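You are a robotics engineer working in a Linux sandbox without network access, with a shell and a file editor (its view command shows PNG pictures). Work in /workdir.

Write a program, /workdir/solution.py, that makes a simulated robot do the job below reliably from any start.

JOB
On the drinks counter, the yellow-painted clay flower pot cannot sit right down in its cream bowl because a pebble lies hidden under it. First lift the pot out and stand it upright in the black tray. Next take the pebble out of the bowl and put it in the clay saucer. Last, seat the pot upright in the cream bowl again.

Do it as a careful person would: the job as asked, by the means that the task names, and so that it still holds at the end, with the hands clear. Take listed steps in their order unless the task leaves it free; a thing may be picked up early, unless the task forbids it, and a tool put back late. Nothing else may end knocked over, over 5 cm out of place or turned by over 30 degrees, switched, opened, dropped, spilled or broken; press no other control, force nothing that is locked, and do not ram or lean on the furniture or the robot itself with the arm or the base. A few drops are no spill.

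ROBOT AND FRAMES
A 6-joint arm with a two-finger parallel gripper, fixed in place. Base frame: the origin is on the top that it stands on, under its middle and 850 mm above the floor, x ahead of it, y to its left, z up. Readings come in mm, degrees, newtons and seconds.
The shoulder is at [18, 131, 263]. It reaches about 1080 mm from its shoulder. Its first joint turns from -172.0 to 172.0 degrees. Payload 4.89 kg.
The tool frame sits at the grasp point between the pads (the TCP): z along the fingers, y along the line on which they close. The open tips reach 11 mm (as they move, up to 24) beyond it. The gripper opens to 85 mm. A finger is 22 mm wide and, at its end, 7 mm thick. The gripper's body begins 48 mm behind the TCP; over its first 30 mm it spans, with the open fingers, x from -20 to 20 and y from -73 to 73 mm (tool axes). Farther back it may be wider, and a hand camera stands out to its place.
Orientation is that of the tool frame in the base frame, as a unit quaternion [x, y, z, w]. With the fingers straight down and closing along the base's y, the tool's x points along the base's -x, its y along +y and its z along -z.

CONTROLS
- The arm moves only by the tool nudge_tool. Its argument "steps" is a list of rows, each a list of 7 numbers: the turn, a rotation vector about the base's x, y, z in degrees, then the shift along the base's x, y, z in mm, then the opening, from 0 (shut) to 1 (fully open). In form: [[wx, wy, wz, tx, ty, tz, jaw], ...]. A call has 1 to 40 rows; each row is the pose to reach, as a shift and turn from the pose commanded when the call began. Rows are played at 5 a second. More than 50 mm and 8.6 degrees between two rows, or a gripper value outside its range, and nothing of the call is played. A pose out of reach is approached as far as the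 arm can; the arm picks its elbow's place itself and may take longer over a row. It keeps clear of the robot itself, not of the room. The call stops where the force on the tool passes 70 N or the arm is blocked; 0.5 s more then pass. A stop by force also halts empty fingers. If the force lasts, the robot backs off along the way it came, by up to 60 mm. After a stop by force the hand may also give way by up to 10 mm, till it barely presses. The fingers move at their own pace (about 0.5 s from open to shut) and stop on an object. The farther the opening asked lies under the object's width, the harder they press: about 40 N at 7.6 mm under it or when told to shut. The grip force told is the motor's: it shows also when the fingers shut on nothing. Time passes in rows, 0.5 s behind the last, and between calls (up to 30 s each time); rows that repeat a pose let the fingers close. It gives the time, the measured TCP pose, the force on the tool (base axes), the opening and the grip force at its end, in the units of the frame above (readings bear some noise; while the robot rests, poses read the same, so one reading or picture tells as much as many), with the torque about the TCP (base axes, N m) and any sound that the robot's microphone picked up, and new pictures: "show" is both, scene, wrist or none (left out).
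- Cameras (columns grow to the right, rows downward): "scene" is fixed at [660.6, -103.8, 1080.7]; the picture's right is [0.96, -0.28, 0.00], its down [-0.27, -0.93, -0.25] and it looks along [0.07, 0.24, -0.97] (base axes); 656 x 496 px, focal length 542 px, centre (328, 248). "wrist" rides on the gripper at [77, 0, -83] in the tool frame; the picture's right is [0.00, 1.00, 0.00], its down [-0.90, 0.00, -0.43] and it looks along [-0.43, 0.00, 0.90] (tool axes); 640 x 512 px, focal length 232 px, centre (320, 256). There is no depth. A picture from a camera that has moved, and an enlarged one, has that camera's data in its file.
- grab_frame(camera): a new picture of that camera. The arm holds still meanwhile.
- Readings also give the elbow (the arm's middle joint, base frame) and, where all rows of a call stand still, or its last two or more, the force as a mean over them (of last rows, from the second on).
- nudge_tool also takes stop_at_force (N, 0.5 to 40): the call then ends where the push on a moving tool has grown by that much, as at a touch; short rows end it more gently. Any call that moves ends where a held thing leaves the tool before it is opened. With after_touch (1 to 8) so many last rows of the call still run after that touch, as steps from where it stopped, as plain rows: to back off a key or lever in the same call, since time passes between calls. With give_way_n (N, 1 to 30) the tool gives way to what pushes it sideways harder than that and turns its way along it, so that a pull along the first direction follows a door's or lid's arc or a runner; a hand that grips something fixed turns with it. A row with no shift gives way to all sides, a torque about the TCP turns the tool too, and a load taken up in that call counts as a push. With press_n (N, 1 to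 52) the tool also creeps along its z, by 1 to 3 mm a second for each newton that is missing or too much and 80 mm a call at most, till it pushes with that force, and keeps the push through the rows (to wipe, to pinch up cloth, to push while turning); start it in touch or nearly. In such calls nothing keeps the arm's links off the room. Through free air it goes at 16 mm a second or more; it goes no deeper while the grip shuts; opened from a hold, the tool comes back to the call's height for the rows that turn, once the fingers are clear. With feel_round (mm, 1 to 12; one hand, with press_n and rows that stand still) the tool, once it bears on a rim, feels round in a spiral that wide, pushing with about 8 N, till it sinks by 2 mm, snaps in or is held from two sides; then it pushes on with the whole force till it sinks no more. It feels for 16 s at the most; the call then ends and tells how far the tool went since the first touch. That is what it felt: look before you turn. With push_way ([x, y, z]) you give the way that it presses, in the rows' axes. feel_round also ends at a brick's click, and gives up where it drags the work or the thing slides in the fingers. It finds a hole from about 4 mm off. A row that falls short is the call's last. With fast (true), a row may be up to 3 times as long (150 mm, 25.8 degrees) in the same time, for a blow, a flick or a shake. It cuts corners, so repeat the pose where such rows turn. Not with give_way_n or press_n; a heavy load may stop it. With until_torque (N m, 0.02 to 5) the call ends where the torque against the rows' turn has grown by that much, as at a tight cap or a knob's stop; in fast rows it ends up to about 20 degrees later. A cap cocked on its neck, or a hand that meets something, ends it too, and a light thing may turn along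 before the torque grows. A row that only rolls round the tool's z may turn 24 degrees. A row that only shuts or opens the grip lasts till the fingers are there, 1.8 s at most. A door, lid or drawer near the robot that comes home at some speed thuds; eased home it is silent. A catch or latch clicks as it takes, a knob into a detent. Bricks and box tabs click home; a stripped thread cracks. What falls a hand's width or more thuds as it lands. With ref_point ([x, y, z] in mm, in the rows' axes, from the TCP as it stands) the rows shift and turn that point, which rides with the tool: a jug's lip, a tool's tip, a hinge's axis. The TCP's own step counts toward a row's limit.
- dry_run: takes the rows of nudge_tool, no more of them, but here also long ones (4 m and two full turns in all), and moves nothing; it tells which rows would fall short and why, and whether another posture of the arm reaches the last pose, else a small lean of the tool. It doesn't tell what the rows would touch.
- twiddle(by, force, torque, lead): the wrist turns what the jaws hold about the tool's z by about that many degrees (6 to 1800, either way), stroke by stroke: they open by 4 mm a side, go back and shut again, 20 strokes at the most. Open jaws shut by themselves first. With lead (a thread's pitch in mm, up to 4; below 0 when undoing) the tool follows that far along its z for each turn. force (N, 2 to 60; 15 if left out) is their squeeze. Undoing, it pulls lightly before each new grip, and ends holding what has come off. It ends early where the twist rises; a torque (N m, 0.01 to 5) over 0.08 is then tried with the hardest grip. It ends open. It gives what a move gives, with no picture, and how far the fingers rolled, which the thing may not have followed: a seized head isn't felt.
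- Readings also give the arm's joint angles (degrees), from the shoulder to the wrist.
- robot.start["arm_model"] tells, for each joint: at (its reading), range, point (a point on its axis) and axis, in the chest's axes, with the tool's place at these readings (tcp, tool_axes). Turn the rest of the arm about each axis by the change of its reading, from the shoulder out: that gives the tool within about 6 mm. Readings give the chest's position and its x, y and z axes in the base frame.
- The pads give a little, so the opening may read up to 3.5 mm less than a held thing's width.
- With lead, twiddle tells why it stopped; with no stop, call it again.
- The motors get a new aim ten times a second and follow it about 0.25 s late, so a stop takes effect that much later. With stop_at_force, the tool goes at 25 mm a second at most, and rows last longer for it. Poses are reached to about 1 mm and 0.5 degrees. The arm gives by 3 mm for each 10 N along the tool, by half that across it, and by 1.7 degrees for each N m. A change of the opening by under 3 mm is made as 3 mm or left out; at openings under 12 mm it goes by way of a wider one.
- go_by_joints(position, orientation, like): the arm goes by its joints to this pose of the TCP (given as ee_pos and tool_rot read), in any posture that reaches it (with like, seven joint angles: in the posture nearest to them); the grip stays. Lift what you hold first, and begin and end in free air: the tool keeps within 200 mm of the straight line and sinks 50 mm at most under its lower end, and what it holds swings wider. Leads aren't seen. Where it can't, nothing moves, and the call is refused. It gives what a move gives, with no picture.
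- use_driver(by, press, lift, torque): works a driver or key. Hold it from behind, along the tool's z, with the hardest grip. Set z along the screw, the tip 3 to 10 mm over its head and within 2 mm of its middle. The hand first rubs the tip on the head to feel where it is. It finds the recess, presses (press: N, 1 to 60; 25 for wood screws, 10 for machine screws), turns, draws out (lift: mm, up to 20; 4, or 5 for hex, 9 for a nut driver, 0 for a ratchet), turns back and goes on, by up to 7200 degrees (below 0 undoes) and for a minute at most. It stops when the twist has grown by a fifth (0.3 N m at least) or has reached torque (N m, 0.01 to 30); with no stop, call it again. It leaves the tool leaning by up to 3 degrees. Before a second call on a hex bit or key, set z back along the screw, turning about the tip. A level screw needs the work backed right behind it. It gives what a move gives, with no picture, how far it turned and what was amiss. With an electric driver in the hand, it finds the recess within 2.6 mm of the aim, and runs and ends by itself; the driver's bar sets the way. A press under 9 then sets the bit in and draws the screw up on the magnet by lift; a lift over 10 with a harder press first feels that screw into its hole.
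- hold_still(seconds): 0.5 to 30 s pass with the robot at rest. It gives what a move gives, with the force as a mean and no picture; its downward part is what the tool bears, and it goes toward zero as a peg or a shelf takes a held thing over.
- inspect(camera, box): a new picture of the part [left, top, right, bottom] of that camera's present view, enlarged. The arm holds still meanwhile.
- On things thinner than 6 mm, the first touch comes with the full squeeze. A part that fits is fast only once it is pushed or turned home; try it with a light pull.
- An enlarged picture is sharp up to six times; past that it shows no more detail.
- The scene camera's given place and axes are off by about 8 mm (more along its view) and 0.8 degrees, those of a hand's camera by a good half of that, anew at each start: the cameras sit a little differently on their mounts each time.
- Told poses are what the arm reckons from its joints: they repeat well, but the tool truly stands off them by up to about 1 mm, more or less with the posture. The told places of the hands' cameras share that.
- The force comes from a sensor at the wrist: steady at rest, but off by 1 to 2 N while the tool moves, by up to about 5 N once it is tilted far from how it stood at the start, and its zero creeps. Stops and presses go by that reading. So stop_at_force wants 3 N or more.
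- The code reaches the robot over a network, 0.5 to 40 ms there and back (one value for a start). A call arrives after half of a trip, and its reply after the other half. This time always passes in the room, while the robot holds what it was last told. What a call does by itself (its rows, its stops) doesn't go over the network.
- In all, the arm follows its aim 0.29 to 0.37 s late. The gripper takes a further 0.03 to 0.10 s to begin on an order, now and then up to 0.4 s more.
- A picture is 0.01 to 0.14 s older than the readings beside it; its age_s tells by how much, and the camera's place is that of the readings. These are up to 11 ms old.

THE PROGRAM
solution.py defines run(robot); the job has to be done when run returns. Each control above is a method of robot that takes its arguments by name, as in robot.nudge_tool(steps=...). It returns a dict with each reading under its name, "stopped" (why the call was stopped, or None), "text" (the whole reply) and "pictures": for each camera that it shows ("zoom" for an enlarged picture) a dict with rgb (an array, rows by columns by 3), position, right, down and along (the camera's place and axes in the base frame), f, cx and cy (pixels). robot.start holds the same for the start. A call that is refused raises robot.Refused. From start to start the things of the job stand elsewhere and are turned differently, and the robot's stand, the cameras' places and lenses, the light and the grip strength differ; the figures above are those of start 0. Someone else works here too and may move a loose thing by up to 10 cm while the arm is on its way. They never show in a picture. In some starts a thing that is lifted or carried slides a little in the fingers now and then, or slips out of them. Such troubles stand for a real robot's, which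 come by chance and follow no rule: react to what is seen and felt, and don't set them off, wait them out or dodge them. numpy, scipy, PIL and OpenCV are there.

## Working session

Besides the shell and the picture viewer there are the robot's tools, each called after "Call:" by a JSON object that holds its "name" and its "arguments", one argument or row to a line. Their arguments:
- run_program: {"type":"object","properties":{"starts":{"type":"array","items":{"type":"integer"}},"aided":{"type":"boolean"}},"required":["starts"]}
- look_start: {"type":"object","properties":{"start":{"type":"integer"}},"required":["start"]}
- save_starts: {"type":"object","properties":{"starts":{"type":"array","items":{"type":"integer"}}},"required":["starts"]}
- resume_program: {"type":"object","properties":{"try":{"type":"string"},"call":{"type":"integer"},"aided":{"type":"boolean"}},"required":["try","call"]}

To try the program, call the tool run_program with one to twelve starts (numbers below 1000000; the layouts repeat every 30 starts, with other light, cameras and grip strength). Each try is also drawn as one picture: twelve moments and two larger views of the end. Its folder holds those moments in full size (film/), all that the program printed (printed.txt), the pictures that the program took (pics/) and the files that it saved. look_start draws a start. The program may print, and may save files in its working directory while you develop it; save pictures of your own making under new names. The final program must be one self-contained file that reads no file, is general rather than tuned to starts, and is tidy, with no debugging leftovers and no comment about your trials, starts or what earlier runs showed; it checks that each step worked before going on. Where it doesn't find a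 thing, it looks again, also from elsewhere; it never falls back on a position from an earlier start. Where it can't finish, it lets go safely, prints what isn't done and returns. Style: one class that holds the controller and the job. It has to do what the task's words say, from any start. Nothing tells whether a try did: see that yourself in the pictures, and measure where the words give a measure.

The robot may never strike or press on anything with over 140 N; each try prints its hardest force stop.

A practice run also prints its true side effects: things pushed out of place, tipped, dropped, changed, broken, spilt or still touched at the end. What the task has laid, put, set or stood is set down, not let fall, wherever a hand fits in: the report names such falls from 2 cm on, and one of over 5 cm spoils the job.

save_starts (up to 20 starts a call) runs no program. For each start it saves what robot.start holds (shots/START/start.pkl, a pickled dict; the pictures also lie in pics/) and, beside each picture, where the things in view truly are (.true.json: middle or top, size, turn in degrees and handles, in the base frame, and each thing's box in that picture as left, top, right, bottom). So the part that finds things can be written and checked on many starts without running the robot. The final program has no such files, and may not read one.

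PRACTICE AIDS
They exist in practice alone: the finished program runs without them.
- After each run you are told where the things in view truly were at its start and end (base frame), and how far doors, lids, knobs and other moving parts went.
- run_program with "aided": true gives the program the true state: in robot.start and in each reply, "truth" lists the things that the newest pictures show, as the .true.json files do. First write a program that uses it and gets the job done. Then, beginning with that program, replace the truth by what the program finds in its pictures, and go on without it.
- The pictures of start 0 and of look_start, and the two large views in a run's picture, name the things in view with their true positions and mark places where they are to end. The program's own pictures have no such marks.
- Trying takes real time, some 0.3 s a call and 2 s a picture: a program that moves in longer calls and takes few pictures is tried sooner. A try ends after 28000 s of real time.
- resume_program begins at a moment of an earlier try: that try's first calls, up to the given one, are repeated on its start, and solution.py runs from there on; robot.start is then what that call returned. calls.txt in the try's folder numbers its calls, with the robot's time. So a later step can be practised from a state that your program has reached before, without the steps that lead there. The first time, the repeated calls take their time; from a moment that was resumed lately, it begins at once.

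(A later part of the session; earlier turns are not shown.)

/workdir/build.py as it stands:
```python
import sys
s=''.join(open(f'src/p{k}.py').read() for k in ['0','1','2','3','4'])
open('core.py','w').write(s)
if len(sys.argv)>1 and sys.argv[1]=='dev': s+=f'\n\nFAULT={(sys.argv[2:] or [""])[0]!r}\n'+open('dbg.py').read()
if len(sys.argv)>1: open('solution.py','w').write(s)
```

```bash
cd /workdir; cat src/p2.py
```

```text
    # ---------------------------------------------------------------- pictures

    def make_view(self, camera, picture):
        """A picture with its colour classes, camera data and the part not hidden by the robot."""
        view = dict(camera=camera, position=np.array(picture["position"], float),
                    axes=np.array([picture["right"], picture["down"], picture["along"]]).T,
                    f=picture["f"], centre=np.array([picture["cx"], picture["cy"]]) - 0.5,
                    mount=self.pose[1] if camera == "wrist" else np.eye(3), tool=self.pose)
        view["open"] = np.ones(picture["rgb"].shape[:2], np.uint8)
        if camera == "wrist":
            for part in self.finger_parts():
                self.hide(view, place(self.pose, part), 3)
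        else:
            for centre, radius in zip(*self.arm_spheres(self.pose)[:2]):
                self.hide(view, centre + ring(radius + 15, 0, 12))

        rgb = cv2.GaussianBlur(picture["rgb"].astype(np.float32), (0, 0), 1.0)
        r, g, b = np.log(rgb + 6).transpose(2, 0, 1)
        red, warm = r + b - 2 * g, r - b
        usable = (view["open"] > 0) & (rgb.max(axis=2) < 245)
        plain = usable & (np.abs(red - np.median(red[usable & (red < 0.2)])) < 0.09)
        brown = rgb[..., 0] - rgb[..., 2]
        wood = plain & (brown >= np.percentile(brown[plain], 88))
        clipped_pink = ramp(rgb[..., 0], 238, 252) * ramp(rgb[..., 0] - rgb[..., 1], 8, 25)
        red = red - np.median(red[wood]) + 0.12 * clipped_pink
        warm, light = warm - np.median(warm[wood]), g - np.median(g[wood])

        clay = ramp(red, 0.07, 0.14) * ramp(red, 0.75, 0.55) * ramp(warm, -0.35, -0.2)
        cold = ramp(warm, -0.36, -0.46)
        # From afar pot and saucer differ only in that the pot's inside is a deeper red.
        deep = ramp(red - 0.25 * light, 0.2, 0.3)
        hollow, shallow = (clay * deep, clay * (1 - deep)) if camera == "scene" else (clay, clay)
        view.update(
            clay=clay, hollow=hollow, shallow=shallow,
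            cold=cold, black=cold * ramp(light, 0.3, 0.1),
            stone=ramp(warm, -0.22, -0.32) * ramp(light, -0.35, -0.2) * ramp(light, 0.5, 0.35),
            turquoise=cv2.dilate(ramp(warm, -0.7, -0.85) * ramp(red, -0.05, -0.15)
                                 * ramp(light, -0.3, -0.1), np.ones((9, 9))),
            stone_edge=-2.0 * (light + warm) - ramp(warm, -0.25, 0.0),
            cream=ramp(warm, -0.15, -0.28) * ramp(light, -0.05, 0.2) * ramp(red, 0.12, 0.06),
            clay_edge=np.clip(red, 0, 0.22) / 0.22 * ramp(warm, -0.5, -0.3),
            saucer_edge=2 * np.clip(red, 0, 0.2) + np.clip(light, -0.3, 0.7),
            cold_edge=ramp(warm, -0.15, -0.6),
            cream_edge=np.clip(light - warm, 0, 1.3) / 1.1)
        return view

    def camera_pose(self, view, errors=None):
        """Where the camera truly is, given the errors of its mounting."""
        error = (errors or self.camera_errors)[view["camera"]]
        return (view["position"] + view["mount"] @ error[:3],
                turn(view["mount"] @ error[3:]) @ view["axes"])

    def project(self, view, points, errors=None):
        position, axes = self.camera_pose(view, errors)
        local = (points - position.astype(points.dtype)) @ axes.astype(points.dtype)
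        scale = view["f"] / np.maximum(local[..., 2:], 1)
        return local[..., :2] * scale + view["centre"].astype(points.dtype)

    def hide(self, view, points, margin=0):
        """Mark what lies behind the hull of these points as not seen."""
        pixels = np.clip(self.project(view, points), -9000, 9000)
        hull = cv2.convexHull(np.round(pixels).astype(np.int32))
        cv2.fillConvexPoly(view["open"], hull, 0)
        if margin:
            cv2.polylines(view["open"], [hull], True, 0, 2 * margin)

    def view_of(self, name, view):
        """The view with the pot and the pebble counted as hiding the thing where they cover it."""
        view = dict(view, open=view["open"].copy())
        for other in {"pot", "pebble"} & set(self.things) - {name}:
            if name != "pot":
                self.hide(view, place(self.things[other], 1.04 * BODIES[other]), 2)
        return view

    @staticmethod
    def sample(view, channel, pixels):
        """A channel's values at an array (rows x columns x 2) of pixels; 0 off the picture."""
        pixels = np.clip(pixels, -9000, 9000).astype(np.float32)
        image = view[channel].astype(np.float32, copy=False)
        return np.vstack([cv2.remap(image, pixels[k:k + 30000], None, cv2.INTER_LINEAR)
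                          for k in range(0, len(pixels), 30000)])

    # ---------------------------------------------------------------- finding and measuring

    def search(self, name, views, centres, rotations):
        """Try a thing at all these poses and give the best few, with their evidence.

        What is seen and has the right colour counts for a pose, the wrong colour against it.
        """
        centres = np.asarray(centres, np.float32)
        scores = np.zeros((len(rotations), len(centres)))
        for view, (k, rotation), patch in itertools.product(views, enumerate(rotations),
                                                            PATCHES[name]):
            points = centres[:, None] + (patch.points @ rotation.T).astype(np.float32)
            pixels = self.project(view, points)
            counted = self.sample(view, "open", pixels)
            if patch.facing:
                normals = unit(flat(patch.points)) @ rotation.T
                cosine = unit(view["position"] - centres) @ normals.T
                counted *= (cosine > patch.facing[0]) & (cosine < patch.facing[1])
            wrong = np.abs(self.sample(view, patch.colour, pixels) - patch.wanted)
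            scores[k] += patch.weight * (counted * (1 - patch.strictness * wrong)).mean(axis=1)
        best, which = scores.max(axis=0), scores.argmax(axis=0)
        found = []
        while len(found) < 3 and best.max() > 0.08:
            k = best.argmax()
            found.append((float(best[k]), (centres[k].astype(float), rotations[which[k]])))
            best[norm(centres - centres[k]) < 40] = 0
        return found

    def find_edges(self, name, view, pose, reach, errors):
        """Look across the predicted silhouette, up to reach mm either way, for the true one.

        Gives the outline's points, their image normals, the edge pixels and how many
        points were in sight.
        """
        channel, curves = OUTLINES[name][0], np.array(OUTLINES[name][1])
        pixels = self.project(view, place(pose, curves), errors)
        tangent = np.roll(pixels[0], -1, 0) - np.roll(pixels[0], 1, 0)
        normal = unit(tangent[:, ::-1] * [1, -1])
        normal *= np.sign(np.sum(normal * (pixels[0] - pixels[0].mean(axis=0))))
        index = np.arange(len(normal))
        outermost = np.argmax(dot(pixels, normal), axis=0)
        points, pixels = curves[outermost, index], pixels[outermost, index]

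        distance = norm(pose[0] - view["position"])
        width = max(reach * view["f"] / distance, 2.5)
        offsets = np.arange(-width - 2, width + 2.01, 0.5)
        lines = pixels[:, None] + offsets[:, None] * normal[:, None]
        profile = self.sample(view, channel, lines)
        clear = self.sample(view, "open", lines) > 0.99
        drop = (profile[:, :-8] - profile[:, 8:]) * (clear[:, :-8] & clear[:, 8:])
        offsets = offsets[4:-4]
        peak = np.argmax(drop * (1 - 0.3 * (offsets / width) ** 2), axis=1)
        height = drop[index, peak]
        weight = np.maximum(drop - 0.6 * height[:, None], 0)
        weight *= np.abs(offsets - offsets[peak, None]) <= 2.5
        shift = weight @ offsets / np.maximum(weight.sum(axis=1), 1e-6)
        middle = len(offsets) // 2 + 4
        in_sight = clear[:, middle - 5:middle + 6].all(axis=1)
        good = in_sight & (height > 0.25)
        edges = pixels + shift[:, None] * normal
        return points[good], normal[good], edges[good], int(in_sight.sum())

    def fit(self, sightings, guesses, reaches=(14, 8, 4, 3), slack=1.0, calibrate=None):
        """Fit the poses of things to their silhouettes; a sighting is a name and a view.

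        slack scales how far the poses may stray from the guesses. With calibrate, that
        camera's mounting errors are fitted as well. Gives the poses, the cameras' errors,
        and for each sighting the share of the outline in sight and the share of that
        which agrees.
        """
        spread = np.r_[slack * np.concatenate([FREEDOM[name] for name in guesses]),
                       MOUNTING.get(calibrate, np.zeros(6)), 0.5]       # last: edge blur in px
        free = spread > 0

        def unpack(x):
            values = np.zeros(len(spread))
            values[free] = x * spread[free]
            poses = {name: (pose[0] + change[:3], pose[1] @ turn(change[3:]))
                     for (name, pose), change in zip(guesses.items(), values[:-7].reshape(-1, 6))}
            errors = {**self.camera_errors, **({calibrate: values[-7:-1]} if calibrate else {})}
            return poses, errors, values[-1]

        def misses(x):
            poses, errors, blur = unpack(x)
            return [dot(self.project(view, place(poses[name], points), errors) - edges, normal) + blur
                    for (name, view), (points, normal, edges, _) in zip(sightings, matches)]

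        def residuals(x):
            miss = np.concatenate(misses(x))
            return np.r_[np.sign(miss) * softness * np.sqrt(np.log1p((miss / softness) ** 2)), x]

        x = np.zeros(free.sum())
        if calibrate:
            x[-7:-1] = self.camera_errors[calibrate] / MOUNTING[calibrate]
        for reach in reaches:
            poses, errors, _ = unpack(x)
            matches = [self.find_edges(name, view, poses[name], reach, errors)
                       for name, view in sightings]
            softness = max(1.0, reach / 4)
            x = least_squares(residuals, x, max_nfev=15).x
        poses, errors, _ = unpack(x)
        seen, agreed = [], []
        for (name, view), miss, (*_, in_sight) in zip(sightings, misses(x), matches):
            tolerance = max(1.3, 2.5 * view["f"] / norm(poses[name][0] - view["position"]))
            seen.append(in_sight / len(OUTLINES[name][1][0]))
            agreed.append(np.sum(np.abs(miss) < tolerance) / max(in_sight, 1))
        return poses, errors, np.array(seen), np.array(agreed)

    def fit_best(self, name, views, guesses, **options):
        """Fit one thing from several guesses: the best pose, its share in sight and agreeing."""
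        best = None, 0.0, -1.0
        for guess in guesses:
            poses, _, seen, agreed = self.fit([(name, view) for view in views], {name: guess},
                                              **options)
            if agreed.min() > best[2] + 0.02:
                best = poses[name], seen.min(), agreed.min()
            if best[2] > 0.95:
                break
        return best

    def look(self, camera="wrist"):
        reply = self.note(self.robot.grab_frame(camera=camera))
        return self.make_view(camera, reply["pictures"][camera])

    def measure(self, name, view, anywhere=False, least_seen=0.35):
        """Find a thing in a view, near its last place or anywhere, and keep its pose."""
        view = self.view_of(name, view)
        if anywhere or name not in self.things:
            centres = grid(flat(self.shoulder) + [600, -150, 0], 750, 8)
            distance = norm(flat(centres - self.shoulder))
            centres = centres[(distance > 170) & (distance < 1200) & (centres[:, 0] > 100)]
        else:
            centres = grid(flat(self.things[name][0]), 140, 4 if name == "pebble" else 7)
        if name == "pot":
            leaning = [turn(lean) for lean in ring(20, 0, 6)] if view["camera"] == "wrist" else []
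            centres = np.vstack([centres + UP * (COUNTER + z) for z in (110, 130)])
            rotations = [np.eye(3)] + leaning
        else:
            centres = centres + UP * HEIGHTS[name]
            turns = {"tray": range(0, 180, 10), "pebble": range(0, 180, 20)}.get(name, [0])
            rotations = [turn(UP * a) for a in turns]
        twists, reaches = [0], (14, 8, 4, 3)
        if name == "pebble":        # small, uneven and of a common colour
            twists, reaches, least_seen = range(0, 180, 30), (7, 4, 3), 0.75
        for evidence, (centre, rotation) in self.search(name, [view], centres, rotations):
            pose, seen, agreed = self.fit_best(
                name, [view], [(centre, rotation @ turn(UP * a)) for a in twists],
                reaches=reaches, slack=1.0 if self.calibrated else 3.0)
            matches = (evidence + agreed > 1.55 and agreed > 0.65 if name == "pebble"
                       else evidence > 0.45 * seen and agreed > 0.75)
            if matches and seen > least_seen:
                self.things[name] = pose
                return True
        return name in self.things and self.confirm(name, view, least_seen)

    def confirm(self, name, view, least_seen):
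        """Whether a thing's outline, even if its colours are hidden, is still at its last place."""
        pose, seen, agreed = self.fit_best(name, [view], [self.things[name]], reaches=(8, 4, 3))
        if seen < least_seen or agreed < (0.65 if name == "pebble" else 0.9):
            return False
        self.things[name] = pose
        return True

    def measure_kettle(self, views):
        """The kettle stands beside the arm's way, so its place is needed too."""
        centres = grid(flat(self.shoulder) + [600, -300, COUNTER], 600, 14)
        for pose in self.things.values():
            centres = centres[norm(flat(centres - pose[0])) > 140]
        found = self.search("kettle", views, centres, [np.eye(3)])
        if found:
            found = self.search("kettle", views, grid(found[0][1][0], 20, 2), [np.eye(3)])
            self.things["kettle"] = found[0][1]

    def measure_held_pot(self, view):
        """How the pot now sits in the fingers; it may have slid or swung in them."""
        guesses = [compose(self.pose, compose((np.zeros(3), turn([0, swung, 0])), self.in_hand))
                   for swung in (0, 12, -12, 25, -25)]
        pose, seen, agreed = self.fit_best("pot", [view], guesses, slack=0.6)
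        if seen < 0.35 or agreed < 0.8:
            raise Setback("the pot is not seen in the fingers")
        self.things["pot"], self.in_hand = pose, compose(invert(self.pose), pose)
```

```bash
cd /workdir; cat src/p3.py src/p4.py
```

```text
    # ---------------------------------------------------------------- the arm's shape

    def read_arm_model(self, start):
        """Link lengths and joint ranges, from the arm's model."""
        model = start["arm_model"]
        point, axis = np.array(model["point"]), np.array(model["axis"])
        side = axis[1]
        self.shoulder = np.array(start["chest position"]) + point[0]
        self.upper_arm = norm(np.cross(point[3] - point[1], side))
        self.forearm = norm(np.cross(point[4] - point[3], side))
        self.wrist_side = (point[5] - point[0]) @ side
        self.forearm_side = (point[4] - point[0]) @ side
        self.wrist_ahead = abs((point[6] - point[5]) @ axis[5])
        self.hand_length = (np.array(model["tcp"]) - point[5]) @ axis[6]
        self.ranges = np.array(model["range"])[[0, 1, 3, 4, 5, 6]]

    def to_arm(self, pose):
        """A tool pose (or arrays of poses) in the arm's coordinates.

        These are the first joint's angle, the reach and height of the forearm's end, and
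        three angles of the wrist. A line between two reachable poses stays reachable in them.
        """
        x, z = pose[1][..., 0], pose[1][..., 2]
        wrist = pose[0] - self.hand_length * z - self.shoulder
        aside = np.clip(self.wrist_side / norm(flat(wrist)), -1, 1)
        pan = np.arctan2(wrist[..., 1], wrist[..., 0]) - np.arcsin(aside)
        ahead = np.stack([np.cos(pan), np.sin(pan), 0 * pan], axis=-1)
        side = np.cross(UP, ahead)
        link = unit(np.cross(z, side))
        knuckle = wrist - self.wrist_ahead * link
        return np.stack([pan, dot(knuckle, ahead), knuckle[..., 2],
                         np.arctan2(link[..., 2], dot(link, ahead)),
                         np.arccos(np.clip(dot(z, side), -1, 1)),
                         np.arctan2(-dot(np.cross(link, x), z), -dot(link, x))], axis=-1)

    def from_arm(self, arm):
        """The tool pose at these arm coordinates."""
        pan, out, up, pitch, cant, roll = np.moveaxis(arm[..., None], -2, 0)
        ahead = np.cos(pan) * AHEAD + np.sin(pan) * LEFT
        side = np.cross(UP, ahead)
        link = np.cos(pitch) * ahead + np.sin(pitch) * UP
        z = np.cos(cant) * side + np.sin(cant) * np.cross(side, link)
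        x = -np.cos(roll) * link - np.sin(roll) * np.cross(z, link)
        return (self.shoulder + self.wrist_side * side + out * ahead + up * UP
                + self.wrist_ahead * link + self.hand_length * z,
                np.stack([x, np.cross(z, x), z], axis=-1))

    def arm_spheres(self, pose):
        """Spheres that cover the hand and arm at a tool pose (or arrays of poses), and joints.

        Gives centres, radii and the six joint angles; an elbow angle under zero tells by
        how many mm the pose is out of reach.
        """
        position, rotation = pose
        pan, out, up, pitch, cant, roll = np.moveaxis(self.to_arm(pose)[..., None], -2, 0)
        a, b, span = self.upper_arm, self.forearm, np.hypot(out, up)
        bend = np.arccos(np.clip((span ** 2 - a * a - b * b) / (2 * a * b), -1, 1))
        lift = np.arctan2(out, up) - np.arctan2(b * np.sin(bend), a + b * np.cos(bend))
        joints = np.degrees(np.concatenate([pan, lift, bend, lift + bend + pitch, cant, roll], axis=-1))
        joints[..., 2:3] -= np.maximum(span - a - b, 0)

        ahead = np.cos(pan) * AHEAD + np.sin(pan) * LEFT
        side, z = np.cross(UP, ahead), rotation[..., 2]
        link = unit(np.cross(z, side))
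        wrist = position - self.hand_length * z
        knuckle = wrist - self.wrist_ahead * link
        forearm_end = knuckle - (self.wrist_side - self.forearm_side) * side
        elbow = self.shoulder + self.forearm_side * side + a * (np.sin(lift) * ahead + np.cos(lift) * UP)
        spheres = [(position + rotation @ np.array(centre, float), radius) for centre, radius in (
            ((0, 42, -50), 22), ((0, -42, -50), 22), ((0, 45, -82), 26), ((0, -45, -82), 26),
            ((0, 0, -85), 32), ((80, 0, -101), 24), ((-44, 0, -103), 24))]
        for first, last, radius, count in (
                (position - 135 * z, wrist - 25 * z, 42, 5),
                (wrist, knuckle - 15 * link, 44, 4),
                (knuckle, forearm_end - 22 * side, 44, 5),
                (forearm_end, elbow, 57, 12)):
            spheres += [(first + k * (last - first), radius) for k in np.linspace(0, 1, count)]
        return (np.stack([centre for centre, _ in spheres], axis=-2),
                np.array([radius for _, radius in spheres], float), joints)

    @staticmethod
    def tip_length(gap):
        """How far the finger tips reach beyond the TCP at this opening."""
        return 24 - 13 * (gap / FULL_GAP) ** 3

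    def finger_parts(self):
        """Corners of blocks that cover the fingers and palm, in the tool frame."""
        half, tip = self.gap / 2, self.tip_length(self.gap)
        blocks = [[(12, half - 1, tip + 1), (12, half + 13, tip), (12, half - 1, tip - 40),
                   (14, half + 20, tip - 40)],
                  [(19, half - 2, tip - 38), (14, half + 32, tip - 45), (20, 5, -78), (20, 73, -78)],
                  [(20, 0, -48), (20, 30, -48), (26, 0, -80), (26, 45, -80)]]
        return [[(sx * x, sy * y, z) for x, y, z in block for sx in (-1, 1)]
                for block in blocks for sy in (-1, 1)]

    def bodies(self, but):
        """A search tree of the surface points of all known things but one."""
        points = [place(pose, BODIES[name]) for name, pose in self.things.items() if name != but]
        return cKDTree(np.vstack(points + [np.empty((0, 3))]))

    def strain(self, poses, room=40.0, tips=False):
        """A cost for tool poses: it grows as the arm nears things or a joint nears its end.

        With tips, the finger tips and what they hold have to keep clear as well.
        """
        centres, radii, joints = self.arm_spheres(poses)
        slack = np.minimum(joints - self.ranges[:, 0], self.ranges[:, 1] - joints)
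        cost = 0.5 * (np.maximum([10, 6, 14, 10, 10, 8] - slack, 0) ** 2).sum(axis=-1)
        cost += FORBIDDEN * (slack.min(axis=-1) < 3)
        if "kettle" in self.things:
            kettle = cKDTree(place(self.things["kettle"], BODIES["kettle"]))
            clear = (kettle.query(centres, distance_upper_bound=80)[0] - radii).min(axis=-1)
            cost += 0.8 * np.maximum(18 - clear, 0) ** 2 + FORBIDDEN * (clear < 0)
        if tips:
            half = self.gap / 2 + 7
            points = [(0, half, 12), (0, -half, 12)]
            if self.holding:
                points = np.vstack([points, place(self.in_hand, BODIES[self.holding][::2])])
            points = poses[0][:, None] + np.array(points, float) @ poses[1].transpose(0, 2, 1)
            centres = np.concatenate([centres, points], axis=1)
            radii = np.r_[radii, 14, 14, np.full(points.shape[1] - 2, -10)]
        clear = np.minimum(centres[..., 2] - COUNTER,
                           self.bodies(self.holding).query(centres, distance_upper_bound=room + 60)[0])
        clear = np.sort(clear - radii, axis=-1)[..., :3]
        return cost + (0.015 * np.maximum(room - clear, 0) ** 2
                       + 5 * np.maximum(8 - clear, 0)).sum(axis=-1)

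    def best_pose(self, positions, rotations, preference, **options):
        """The index of the least strained of these tool poses."""
        cost = self.strain((positions, rotations), **options) + preference
        if cost.min() >= FORBIDDEN:
            raise Setback("the arm has no room there")
        return int(np.argmin(cost))

    def hand_turns(self, point, yaw, lean, roll=0.0):
        """Tool orientations at a point; arrays of degrees give an array of them.

        At zero the fingers point down and the camera is on the robot's side. yaw turns
        the hand about the vertical, lean tips it toward its camera (below zero: away from
        it), roll turns it about its own axis.
        """
        out = point - self.shoulder
        heading = np.degrees(np.arctan2(out[1], out[0]))
        angles = np.stack(np.broadcast_arrays(heading + yaw, 180 - lean, roll), axis=-1)
        return Rotation.from_euler("ZYZ", angles, degrees=True).as_matrix()

    def viewpoint(self, point, distance, yaw=0.0, lean=0.0):
        """A tool pose from which the wrist camera sees a point, near this yaw and lean.

        A held pot stays upright, and the line of sight passes it.
        """
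        with_pot = self.holding == "pot"
        yaws, leans, extra, short = np.array(list(itertools.product(
            range(-150, 151, 15), [0] if with_pot else range(-40, 41, 10), (0, 40, 90),
            (0, 0.2 * distance, 0.4 * distance)))).T
        rotations = self.hand_turns(point, yaws, leans)
        sight = PAST_POT if with_pot else PAST_FINGERS
        seen_at = CAMERA_PLACE + (distance + extra[:, None]) * sight
        positions = (point - np.einsum("nij,nj->ni", rotations, seen_at)
                     - short[:, None] * unit(flat(point - self.shoulder)))
        preference = 0.1 * np.abs(yaws - yaw) + 0.2 * np.abs(leans - lean) + 0.1 * extra + 0.15 * short
        k = self.best_pose(positions, rotations, preference, tips=True)
        return positions[k], rotations[k]

    # ---------------------------------------------------------------- looking for things

    def find(self, name):
        """Look for a thing all over the counter, from other places if it is not in sight."""
        if self.measure(name, self.look("scene"), anywhere=True):
            return
        anchor = next((self.things[k][0] for k in (name, "bowl", "pot", "saucer", "tray")
                       if k in self.things), self.shoulder + [600, 0, 0])
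        out = unit(flat(anchor - self.shoulder))
        points = [flat(anchor)] + [flat(self.shoulder) + ahead * out + aside * np.cross(UP, out)
                                   for ahead, aside in ((450, 200), (800, 0), (400, 0))]
        for point in points:
            self.travel(self.viewpoint(point + UP * COUNTER, 400))
            if any(self.measure(name, self.look(camera), anywhere=True)
                   for camera in ("wrist", "scene")):
                return
        raise Setback(f"the {name} is not to be seen")

    def examine(self, name, distance, yaw=0.0, lean=0.0):
        """Bring the wrist camera over a thing and measure it there; gives the view."""
        if name not in self.things:
            self.find(name)
        for _ in range(4):
            expected = self.things[name][0]
            self.travel(self.viewpoint(expected, distance, yaw, lean))
            view = self.look()
            if not self.measure(name, view):
                self.find(name)
            elif norm(self.things[name][0] - expected) < 45:
                return view
        raise Setback(f"the {name} cannot be measured")

    def offset_in(self, name, point, views):
        """How far a point is from the middle of a vessel, which is measured anew if it is near."""
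        if (norm(flat(point - self.things[name][0])) < 160
                and not any(self.measure(name, view, least_seen=0.2) for view in views)):
            self.examine(name, 260, 0, 20)
        return place(invert(self.things[name]), point)[:2]

    def fit_pot(self, views, calibrate=None):
        """The pot's place and lean from several views, which all have to agree."""
        centre = self.things["pot"][0]
        guesses = [self.things["pot"]] + [(centre, turn(lean)) for lean in [0 * UP, *ring(20, 0, 4)]]
        pose, seen, agreed = self.fit_best("pot", views, guesses, reaches=(20, 12, 6, 4, 3),
                                           calibrate=calibrate)
        if seen < 0.4 or agreed < 0.8:
            raise Setback("the views of the pot do not agree")
        self.things["pot"] = pose

    def survey(self):
        """Find the things, and from several views of them the cameras' mounting errors."""
        scene = self.look("scene")
        for name in ("pot", "saucer", "tray"):
            self.measure(name, scene, anywhere=True)
        views = [self.examine("pot", 260, yaw, lean) for yaw, lean in ((-80, 0), (80, -20), (0, 10))]
        self.fit_pot(views, calibrate="wrist")
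        sightings = [("pot", view) for view in views]
        for name in ("saucer", "tray"):
            views.append(self.examine(name, 330, 80, -15))
            sightings += [(name, self.view_of(name, view)) for view in views
                          if self.measure(name, view, least_seen=0.6)]
        poses, errors, _, agreed = self.fit(
            sightings, {name: self.things[name] for name, _ in sightings}, (20, 12, 6, 4, 3),
            calibrate="wrist")
        if agreed[:3].min() < 0.8:
            raise Setback("the views of the things do not agree")
        self.things.update(poses)
        self.camera_errors = errors
        sightings = [(name, self.view_of(name, scene)) for name in poses]
        self.camera_errors = self.fit(sightings, poses, (40, 25, 12, 6, 4), 0, "scene")[1]
        self.calibrated = True
        self.measure_kettle(views + [scene])

    # ---------------------------------------------------------------- the pot

    def pot_foot(self):
        return place(self.things["pot"], -UP * POT_HEIGHT)

    def pot_rests_in(self, name):
        """Look whether the pot stands upright, right down in the tray or the bowl."""
        views = [self.examine("pot", 220, yaw, lean) for yaw, lean in ((-60, 0), (0, 10))]
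        self.fit_pot(views)
        if angle(self.things["pot"][1][:, 2], UP) > 5:
            return False
        foot = self.pot_foot()
        offset = self.offset_in(name, foot, views)
        if name == "tray":
            return np.all(np.abs(offset) < np.array(TRAY_HALF) - POT_FOOT) and foot[2] < TRAY_FLOOR + 8
        return norm(offset) < 8 and foot[2] < BOWL_FLOOR + 7

    def rim_grips(self):
        """Tool poses that pinch the pot's rim, all round it and with the camera either side."""
        centre, axis = self.things["pot"][0], self.things["pot"][1][:, 2]
        outward = np.tile(ring(1, 0, 36) @ swing(UP, axis).T, (2, 1))
        z = -unit(axis + np.tan(np.radians(WALL_FLARE)) * outward)
        y = unit(np.cross(np.cross(z, outward), z)) * np.repeat([[1], [-1]], 36, axis=0)
        return (centre + WALL_RADIUS * outward + GRIP_DEPTH * z,
                np.stack([np.cross(y, z), y, z], axis=-1))

    def pick_pot(self):
        """Pinch the pot's rim, if possible on its left, which keeps the forearm over the pot."""
        positions, rotations = self.rim_grips()
        before = self.things["pot"]
        left = np.cross(UP, unit(flat(before[0] - self.shoulder)))
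        preference = (0.05 * norm(turn_between(self.hand_turns(before[0], 0, 0), rotations))
                      - 0.03 * (positions - before[0]) @ left)
        k = self.best_pose(positions, rotations, preference)
        self.set_gap(OPEN_GAP["pot"])
        self.travel((positions[k] - 45 * rotations[k][:, 2], rotations[k]))
        pose, seen, agreed = self.fit_best("pot", [self.look()], [before], slack=0.25)
        if seen < 0.4 or agreed < 0.75 or norm(pose[0] - before[0]) > 8:
            raise Setback("the pot is not where it was")
        self.things["pot"] = pose
        positions, rotations = self.rim_grips()
        if self.move((positions[k], rotations[k]), 5, touch=6):
            raise Setback("the fingers met the pot's rim")
        self.grasp("pot")
        self.move(shifted(self.pose, UP * 20), 8)
        self.measure_held_pot(self.look())

    def hand_for_pot(self, spot, height, yaws=(0,)):
        """The tool pose that holds the pot upright over a spot, with its foot at a height."""
        rotation = self.things["pot"][1]
        rotation = swing(rotation[:, 2], UP) @ rotation
        rim = flat(spot) + UP * (height + POT_HEIGHT)
        poses = [compose((rim, turn(UP * yaw) @ rotation), invert(self.in_hand)) for yaw in yaws]
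        positions, rotations = (np.array(part) for part in zip(*poses))
        return poses[self.best_pose(positions, rotations, 0.1 * np.abs(yaws))]

    def put_pot(self, name):
        """Carry the held pot to the tray or the bowl and stand it in the middle."""
        floor = TRAY_FLOOR if name == "tray" else BOWL_FLOOR
        self.move(self.hand_for_pot(self.pot_foot(), CARRY_HEIGHT), 14)
        for _ in range(4):
            spot = self.things[name][0]
            self.travel(self.hand_for_pot(spot, CARRY_HEIGHT, np.arange(-90, 91, 15)))
            view = self.look()
            self.measure_held_pot(view)
            if not self.measure(name, view, least_seen=0.2):
                self.examine(name, 210)
            if norm(self.things[name][0] - spot) < 10:
                break
        self.travel(self.hand_for_pot(self.things[name][0], CARRY_HEIGHT))
        if self.move(self.hand_for_pot(self.things[name][0], floor + 14), 5, touch=5):
            raise Setback(f"the pot met the {name}'s wall")
        view = self.look()
        self.measure_held_pot(view)
        spot = self.things[name][0]
        if self.measure(name, view, least_seen=0.2) and norm(self.things[name][0] - spot) > 12:
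            raise Setback(f"the {name} is not where it was")
        self.move(self.hand_for_pot(self.things[name][0], floor + 12), 4)
        self.set_down(self.hand_for_pot(self.things[name][0], floor), 7)
        self.release()

    # ---------------------------------------------------------------- the pebble

    def pebble_in_saucer(self):
        """Look whether the pebble lies in the saucer."""
        if "bowl" not in self.things:
            self.examine("bowl", 200, 90, -10)
            self.things["pebble"] = shifted(self.things["bowl"], UP * (HEIGHTS["pebble"] - BOWL_TOP))
        view = self.examine("pebble", 190, 90, -10)
        self.measure("bowl", view)
        return norm(self.offset_in("saucer", self.things["pebble"][0], [view])) < 45

    def crowding(self, positions, rotations, openings):
        """A cost for pebble grips: how far other things reach into or between the fingers."""
        across, x, back = np.array(list(itertools.product(
            (-1, -0.5, 0, 0.5, 1), (-6, 6), range(5, 66, 12)))).T
        half, tip = openings[:, None] / 2, self.tip_length(openings)[:, None]
        points = np.stack(np.broadcast_arrays(x, across * (half + 4 + 0.2 * back), tip - back), axis=-1)
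        points = positions[:, None] + points @ rotations.transpose(0, 2, 1)
        clear = self.bodies("pebble").query(points, distance_upper_bound=30)[0] - 0.12 * back
        return 3 * np.maximum(13 - clear.min(axis=1), 0) ** 2

    def pebble_grip(self, in_bowl):
        """The tool pose and opening that take the pebble, the tips just off its bed.

        The fingers close across its width where there is room for that. Grips like those
        that have just failed are avoided.
        """
        centre, axes = self.things["pebble"]
        yaw, lean, tip = np.array(list(itertools.product(
            range(0, 360, 12), range(-45, 46, 5), range(-20, 21, 5)))).T
        rotations = axes @ Rotation.from_euler(
            "ZYX", np.c_[yaw, 180 - lean, tip], degrees=True).as_matrix()
        width = 2 * norm(rotations[:, :, 1] @ axes * PEBBLE_HALF)
        drop = np.abs(rotations[:, 2])
        depth = np.maximum((10 - 11 * drop[:, 0] - 24 * drop[:, 1]) / drop[:, 2], 4)
        positions = centre - rotations[:, :, 2] * (self.tip_length(width + 4) - depth)[:, None]
        roll = np.degrees(self.to_arm((positions, rotations))[:, 5])
        askew = np.abs((yaw + 90) % 180 - 90)
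        preference = (0.02 * (lean + 5) ** 2 + 0.06 * tip ** 2 + 0.05 * np.abs(roll + 130)
                      + sum(30 * ramp(norm(turn_between(failed, rotations)), 20, 0)
                            for failed in self.failed_grips))
        if in_bowl:
            preference += 15 * (askew / 12) ** 3
        else:
            positions[:, 2] -= BOWL_FLOOR - COUNTER
            preference += np.minimum(askew, 40) + self.crowding(positions, rotations, width + 14)
        k = self.best_pose(positions, rotations, preference, room=15 if in_bowl else 30)
        return (positions[k], rotations[k]), width[k] + 14

    def pick_pebble(self):
        """Take the pebble from the bowl, or from wherever it has fallen."""
        before = self.things["pebble"][0]
        in_bowl = norm(flat(self.things["bowl"][0] - before)) < 45
        grip, opening = self.pebble_grip(in_bowl)
        self.set_gap(opening)
        self.travel(shifted(grip, 65 * (UP if in_bowl else -grip[1][:, 2])))
        if not self.measure("pebble", self.look()) or norm(self.things["pebble"][0] - before) > 10:
            raise Setback("the pebble is not where it was")
        grip, opening = self.pebble_grip(in_bowl)
        self.failed_grips.append(grip[1])
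        way = UP if in_bowl else -grip[1][:, 2]
        if abs(opening - self.gap) > 3:
            self.set_gap(opening)
        self.travel(shifted(grip, 62 * way))
        self.move(shifted(grip, 14 * way), 5, touch=6)
        if in_bowl:     # the last of the way follows the bowl's sloping wall
            closing = unit(flat(grip[1][:, 1]))
            across = (self.things["bowl"][0] - self.things["pebble"][0]) @ closing
            grip = shifted(grip, closing * (across - np.clip(across, -3, 3)))
        self.lower(grip if in_bowl else shifted(grip, -3 * UP), 6)
        if self.pose[0][2] > grip[0][2] + 7:
            raise Setback("the fingers did not get down beside the pebble")
        self.grasp("pebble")
        self.failed_grips.clear()
        lifted = shifted(self.pose, 70 * way)
        self.move(self.raised(lifted, lifted[0][2]), 12)

    def hand_for_pebble(self):
        """The tool pose that lays the pebble in the saucer.

        The saucer may be at the limit of reach, so the hand leans outward with its camera
        on top, and may put the pebble a little short of the middle.
        """
        centre = flat(self.things["saucer"][0])
        yaw, lean, roll, short = np.array(list(itertools.product(
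            range(100, 200, 5), range(-56, -19, 3), (-12, 0, 12), range(0, 25, 4)))).T
        rotations = self.hand_turns(centre, yaw, lean, roll)
        held = rotations @ self.in_hand[1]
        half_height = norm(held[:, 2] * PEBBLE_HALF)
        inward = unit(flat(self.shoulder - centre) + 300 * np.cross(UP, unit(centre)))
        positions = (centre + short[:, None] * inward + UP * (SAUCER_FLOOR + half_height[:, None])
                     - rotations @ self.in_hand[0])
        wrist_turn = np.degrees(self.to_arm((positions, rotations))[:, 5] - self.to_arm(self.pose)[5])
        preference = (0.035 * short ** 2 + 0.5 * half_height + 0.2 * np.abs(roll)
                      + 0.05 * np.abs(wrist_turn))
        k = self.best_pose(positions, rotations, preference)
        return positions[k], rotations[k]

    def put_pebble(self):
        for _ in range(4):
            spot = self.things["saucer"][0]
            self.travel(shifted(self.hand_for_pebble(), UP * 35))
            if not self.measure("saucer", self.look()):
                self.examine("saucer", 280, 120, -25)
            if norm(self.things["saucer"][0] - spot) < 8:
                break
        target = self.hand_for_pebble()
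        self.travel(shifted(target, UP * 32))
        self.move(shifted(target, UP * 14), 5, touch=6)
        self.set_down(target, 12)
        self.release()

    # ---------------------------------------------------------------- the job

    def back_off(self):
        """After a setback the hand rises, open if it is empty, to look afresh."""
        if self.holding:
            return
        self.set_gap(max(self.gap, 44))
        if self.pose[0][2] < 220:
            self.move(shifted(self.pose, -30 * self.pose[1][:, 2] + UP * 40), 15)

    def put_back(self):
        """Return the held thing to where it was taken from."""
        self.travel(shifted(self.taken_at, UP * 70))
        self.lower(shifted(self.taken_at, -UP * 20), 35)
        self.release()

    def achieve(self, done, pick, put):
        """Pick and put until a look shows the step done."""
        for _ in range(10):
            try:
                if not self.calibrated:
                    self.survey()
                if not self.holding:
                    if done():
                        return True
                    pick()
                put()
            except Setback as setback:
                print("Setback:", setback)
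                with contextlib.suppress(Setback):
                    self.back_off()
        return False

    def run(self):
        lift_out = ("stand the pot in the tray",
                    lambda: self.pot_rests_in("tray"), self.pick_pot, lambda: self.put_pot("tray"))
        clear = ("put the pebble in the saucer",
                 self.pebble_in_saucer, self.pick_pebble, self.put_pebble)
        seat = ("seat the pot in the bowl",
                lambda: self.pot_rests_in("bowl"), self.pick_pot, lambda: self.put_pot("bowl"))
        steps = [lift_out, clear, seat]
        while steps and self.achieve(*steps[0][1:]):
            steps.pop(0)
        with contextlib.suppress(Setback):
            if self.holding:
                self.put_back()
            self.travel(self.raised(self.pose, max(self.pose[0][2], 320)))
        if steps:
            print("Not done:", "; ".join(step[0] for step in steps))
        else:
            print("Done: the pebble lies in the saucer and the pot sits upright in the bowl.")


def run(robot):
    Job(robot).run()
```

```bash
cd /workdir; python3 build.py dev; tail -5 solution.py; cat dbg.py | head -120; cat summ.py; cat lg.sh
```

```text
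        before('put_pot',lambda n,name: first('C'+name) and drop('pot'))
    if 'D' in FAULT:
        def act(n,*a): raise Setback('fake failure')
        before('put_pot' if rng.random()<.5 else 'put_pebble',act)
    J.run()
import pickle as _pk, traceback as _tb, time as _tm
class _Proxy:
    def __init__(s, robot):
        s.r=robot; s.start=robot.start; s.Refused=robot.Refused; s.n=0; s.log=open('log.txt','w'); s.rec=open('rec.pkl','wb'); s.T={}
        s.keep(robot.start); s.job=None; _pk.dump({k:v for k,v in robot.start.items() if k!='pictures'},open('start.pkl','wb'))
    def P(s,*a): print(*a,file=s.log,flush=True)
    def keep(s,r):
        for t in r.get('truth',[]) or []: s.T[t['name'].split()[-1]]=t
    def __getattr__(s,name):
        def f(**k):
            r=getattr(s.r,name)(**k); s.n+=1; s.keep(r)
            who='>'.join(x.name for x in _tb.extract_stack() if x.name not in ('f','g','run','<module>','_run_code','_run_module_as_main','achieve','<lambda>','note','<genexpr>','nudge','move','travel','look'))
            J=s.job
            _pk.dump(dict(n=s.n,name=name,who=who,args=k,reply={a:b for a,b in r.items() if a not in('pictures','text')},things=dict(J.things),errors=dict(J.camera_errors),holding=J.holding,in_hand=J.in_hand,T=dict(s.T)),s.rec); s.rec.flush()
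            if name!='grab_frame':
                extra=[l for l in r['text'].split('\n') if l.split(':')[0] not in ('clock','ee_pos','tool_rot','contact_force','moment','finger_gap','gripper_force','joint angles','elbow','chest position','chest axes',"joints allow a turn about the tool's z of")]
                s.P(s.n,who,r.get('clock'),r.get('ee_pos'),'F',r.get('contact_force'),'gap',r.get('finger_gap'),r.get('gripper_force'),'q',[round(r['joint angles'][i]) for i in (3,6)] if 'joint angles' in r else '',[e[:90] for e in extra] or '')
            return r
        return f
def run(robot):
    np.set_printoptions(precision=1,suppress=True,linewidth=200)
    p=_Proxy(robot); J=Job(p); p.job=J
    def err(name):
        if name not in J.things: return ''
        pos,R=J.things[name]; t=p.T.get({'kettle':'base'}.get(name,name)); c=place(J.things[name],[0,0,-53.5]) if name=='pot' else pos
        o=f'{c}'
        if name=='pot': o+=f' lean {angle(R[:,2],UP):.1f}'
        if name in('tray','pebble','kettle'): o+=f' yaw {np.degrees(np.arctan2(R[1,0],R[0,0])):.0f}'
        if t: o+=f" ERR {(c-t['centre'])[:3 if name in ('pot','pebble') else 2]} tilt {t['tilt']} yaw {t['yaw']}"
        return o
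    def wrap(fn,name=None):
        old=getattr(J,fn)
        def g(*a,**k):
            J._last=[]
            r=old(*a,**k); n=name or a[0]
            cam=[x['camera'][0] for x in a if isinstance(x,dict)]
            p.P(f'   [{p.n}]',fn,n,*cam,r if isinstance(r,bool) else '',err(n),*J._last[-4:], J.in_hand[0] if fn=='measure_held_pot' else '', (J.camera_errors if fn=='measure_kettle' else '')); return r
        setattr(J,fn,g)
    oldfit=J.fit; olds=J.search; J._last=[]
    def g(*a,**k):
        r=oldfit(*a,**k); J._last.append(f's{r[2].min():.2f}a{r[3].min():.2f}'); return r
    J.fit=g
    def g(*a,**k):
        r=olds(*a,**k); J._last.append('ev'+','.join(f'{x[0]:.2f}' for x in r)); return r
    J.search=g
    wrap('measure'); wrap('measure_held_pot','pot'); wrap('fit_pot','pot'); wrap('measure_kettle','kettle')
    import builtins
    globals()['print']=lambda *a,**k: (builtins.print(*a,**k), None if 'file' in k else p.P('!!',*a))
    Job.run.__globals__['print']=globals()['print']
    rng=np.random.default_rng(int(robot.start['pictures']['scene']['rgb'].sum()))
    cnt=collections.Counter()
    def before(fn,act):
        old=getattr(J,fn)
        def g(*a,**k):
            cnt[fn]+=1; act(cnt[fn],*a); return old(*a,**k)
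        setattr(J,fn,g)
    def fake(*names):
        for _ in range(200):
            a=rng.uniform(0,6.3); d=rng.uniform(40,100)*np.array([np.cos(a),np.sin(a),0]); c=J.things[names[0]][0]+d
            if all(norm(flat(c-q[0]))>(160 if k in('tray','kettle') or 'tray' in names else 140) for k,q in J.things.items() if k not in names and k!=J.holding and norm(flat(q[0]-J.things[names[0]][0]))>60) and norm(flat(c-J.shoulder))<1090: break
        else: return
        for k in names:
            if k in J.things: J.things[k]=shifted(J.things[k],d)
        p.P('   FAKE MOVE',names,d)
    once=set()
    def first(key):
        r=key not in once; once.add(key); return r
    if 'A' in FAULT:
        before('pick_pot',lambda n: first(('pp','bowl' in J.things)) and fake('pot',*(['tray'] if 'bowl' in J.things else [])))
        before('put_pot',lambda n,name: first(name) and fake(name))
        before('pick_pebble',lambda n: n==1 and fake('bowl','pebble'))
        before('put_pebble',lambda n: n==1 and fake('saucer'))
    def drop(name):
        J.holding=None; J.set_gap(60); J.gap_=0; p.P('   FAKE DROP',name); raise Setback('fake slip')
    if 'B' in FAULT:
        def act(n):
            if n>1: return
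            b,s_=J.things['bowl'][0],J.things['saucer'][0]; u=unit(flat(s_-b)); side=np.cross(UP,u)
            spot=flat(b)+rng.uniform(80,115)*u+rng.uniform(-60,60)*side
            J.move(J.raised(J.pose,135)); J.move(J.raised((spot,J.pose[1]),135)); drop('pebble')
        before('put_pebble',act)
    if 'C' in FAULT:
        before('put_pot',lambda n,name: first('C'+name) and drop('pot'))
    if 'D' in FAULT:
        def act(n,*a): raise Setback('fake failure')
        before('put_pot' if rng.random()<.5 else 'put_pebble',act)
    J.run()
import sys,glob,re,numpy as np
for d in sorted(glob.glob(f'runs/{sys.argv[1]}*'),key=lambda d:(d.split('_')[0],int(d.split('start')[1].split('_')[0]))):
    L=open(d+'/log.txt').read().split('\n'); o={}; cal=False; ev=[]
    for l in L:
        m=re.search(r'\[(\d+)\] (\w+) (\w+) (\w?) ?(True|False)?.*ERR \[([^\]]*)\]',l)
        if m:
            if m[2]=='measure_kettle': cal=True
            if cal and m[5]=='False': ev.append(f'no {m[3]}{m[4]}@{m[1]}')
            elif cal and not (m[2]=='measure' and m[3]=='pot'):
                k=m[3] if m[2]!='measure_held_pot' else 'held'; e=np.array(m[6].split(),float); o[k]=max(o.get(k,0),np.linalg.norm(e))
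        if l.startswith('!!') and 'Done' not in l: ev.append(l[3:70])
        if 'out of reach' in l: ev.append('reach@'+l.split()[0])
        if 'stopped' in l and 'as much as was asked' not in l: ev.append('STOP@'+l.split()[0])
        if re.search('sound|thud|heard',l): ev.append('SOUND@'+l.split()[0])
    print(d[5:],' '.join(f'{k[:4]}{v:.0f}' for k,v in o.items()),'|','; '.join(ev))
#!/bin/bash
# lg.sh RUNDIRPREFIX from to
python3 - "$@" <<'P'
import sys,glob,re
d=glob.glob('runs/'+sys.argv[1])[0]; a,b=int(sys.argv[2]),int(sys.argv[3]); n=0
for l in open(d+'/log.txt'):
    m=re.match(r'\s*\[?(\d+)',l)
    if m: n=int(m[1])
    if a<=n<=b:
        l=re.sub(r"\['mean force.*|: the force on the tool changed.*",'',l.rstrip()).replace('stopped in row','STOP').replace('.0,',',').replace(', ',',')
        print(re.sub(r' +',' ',l)[:200])
P
```

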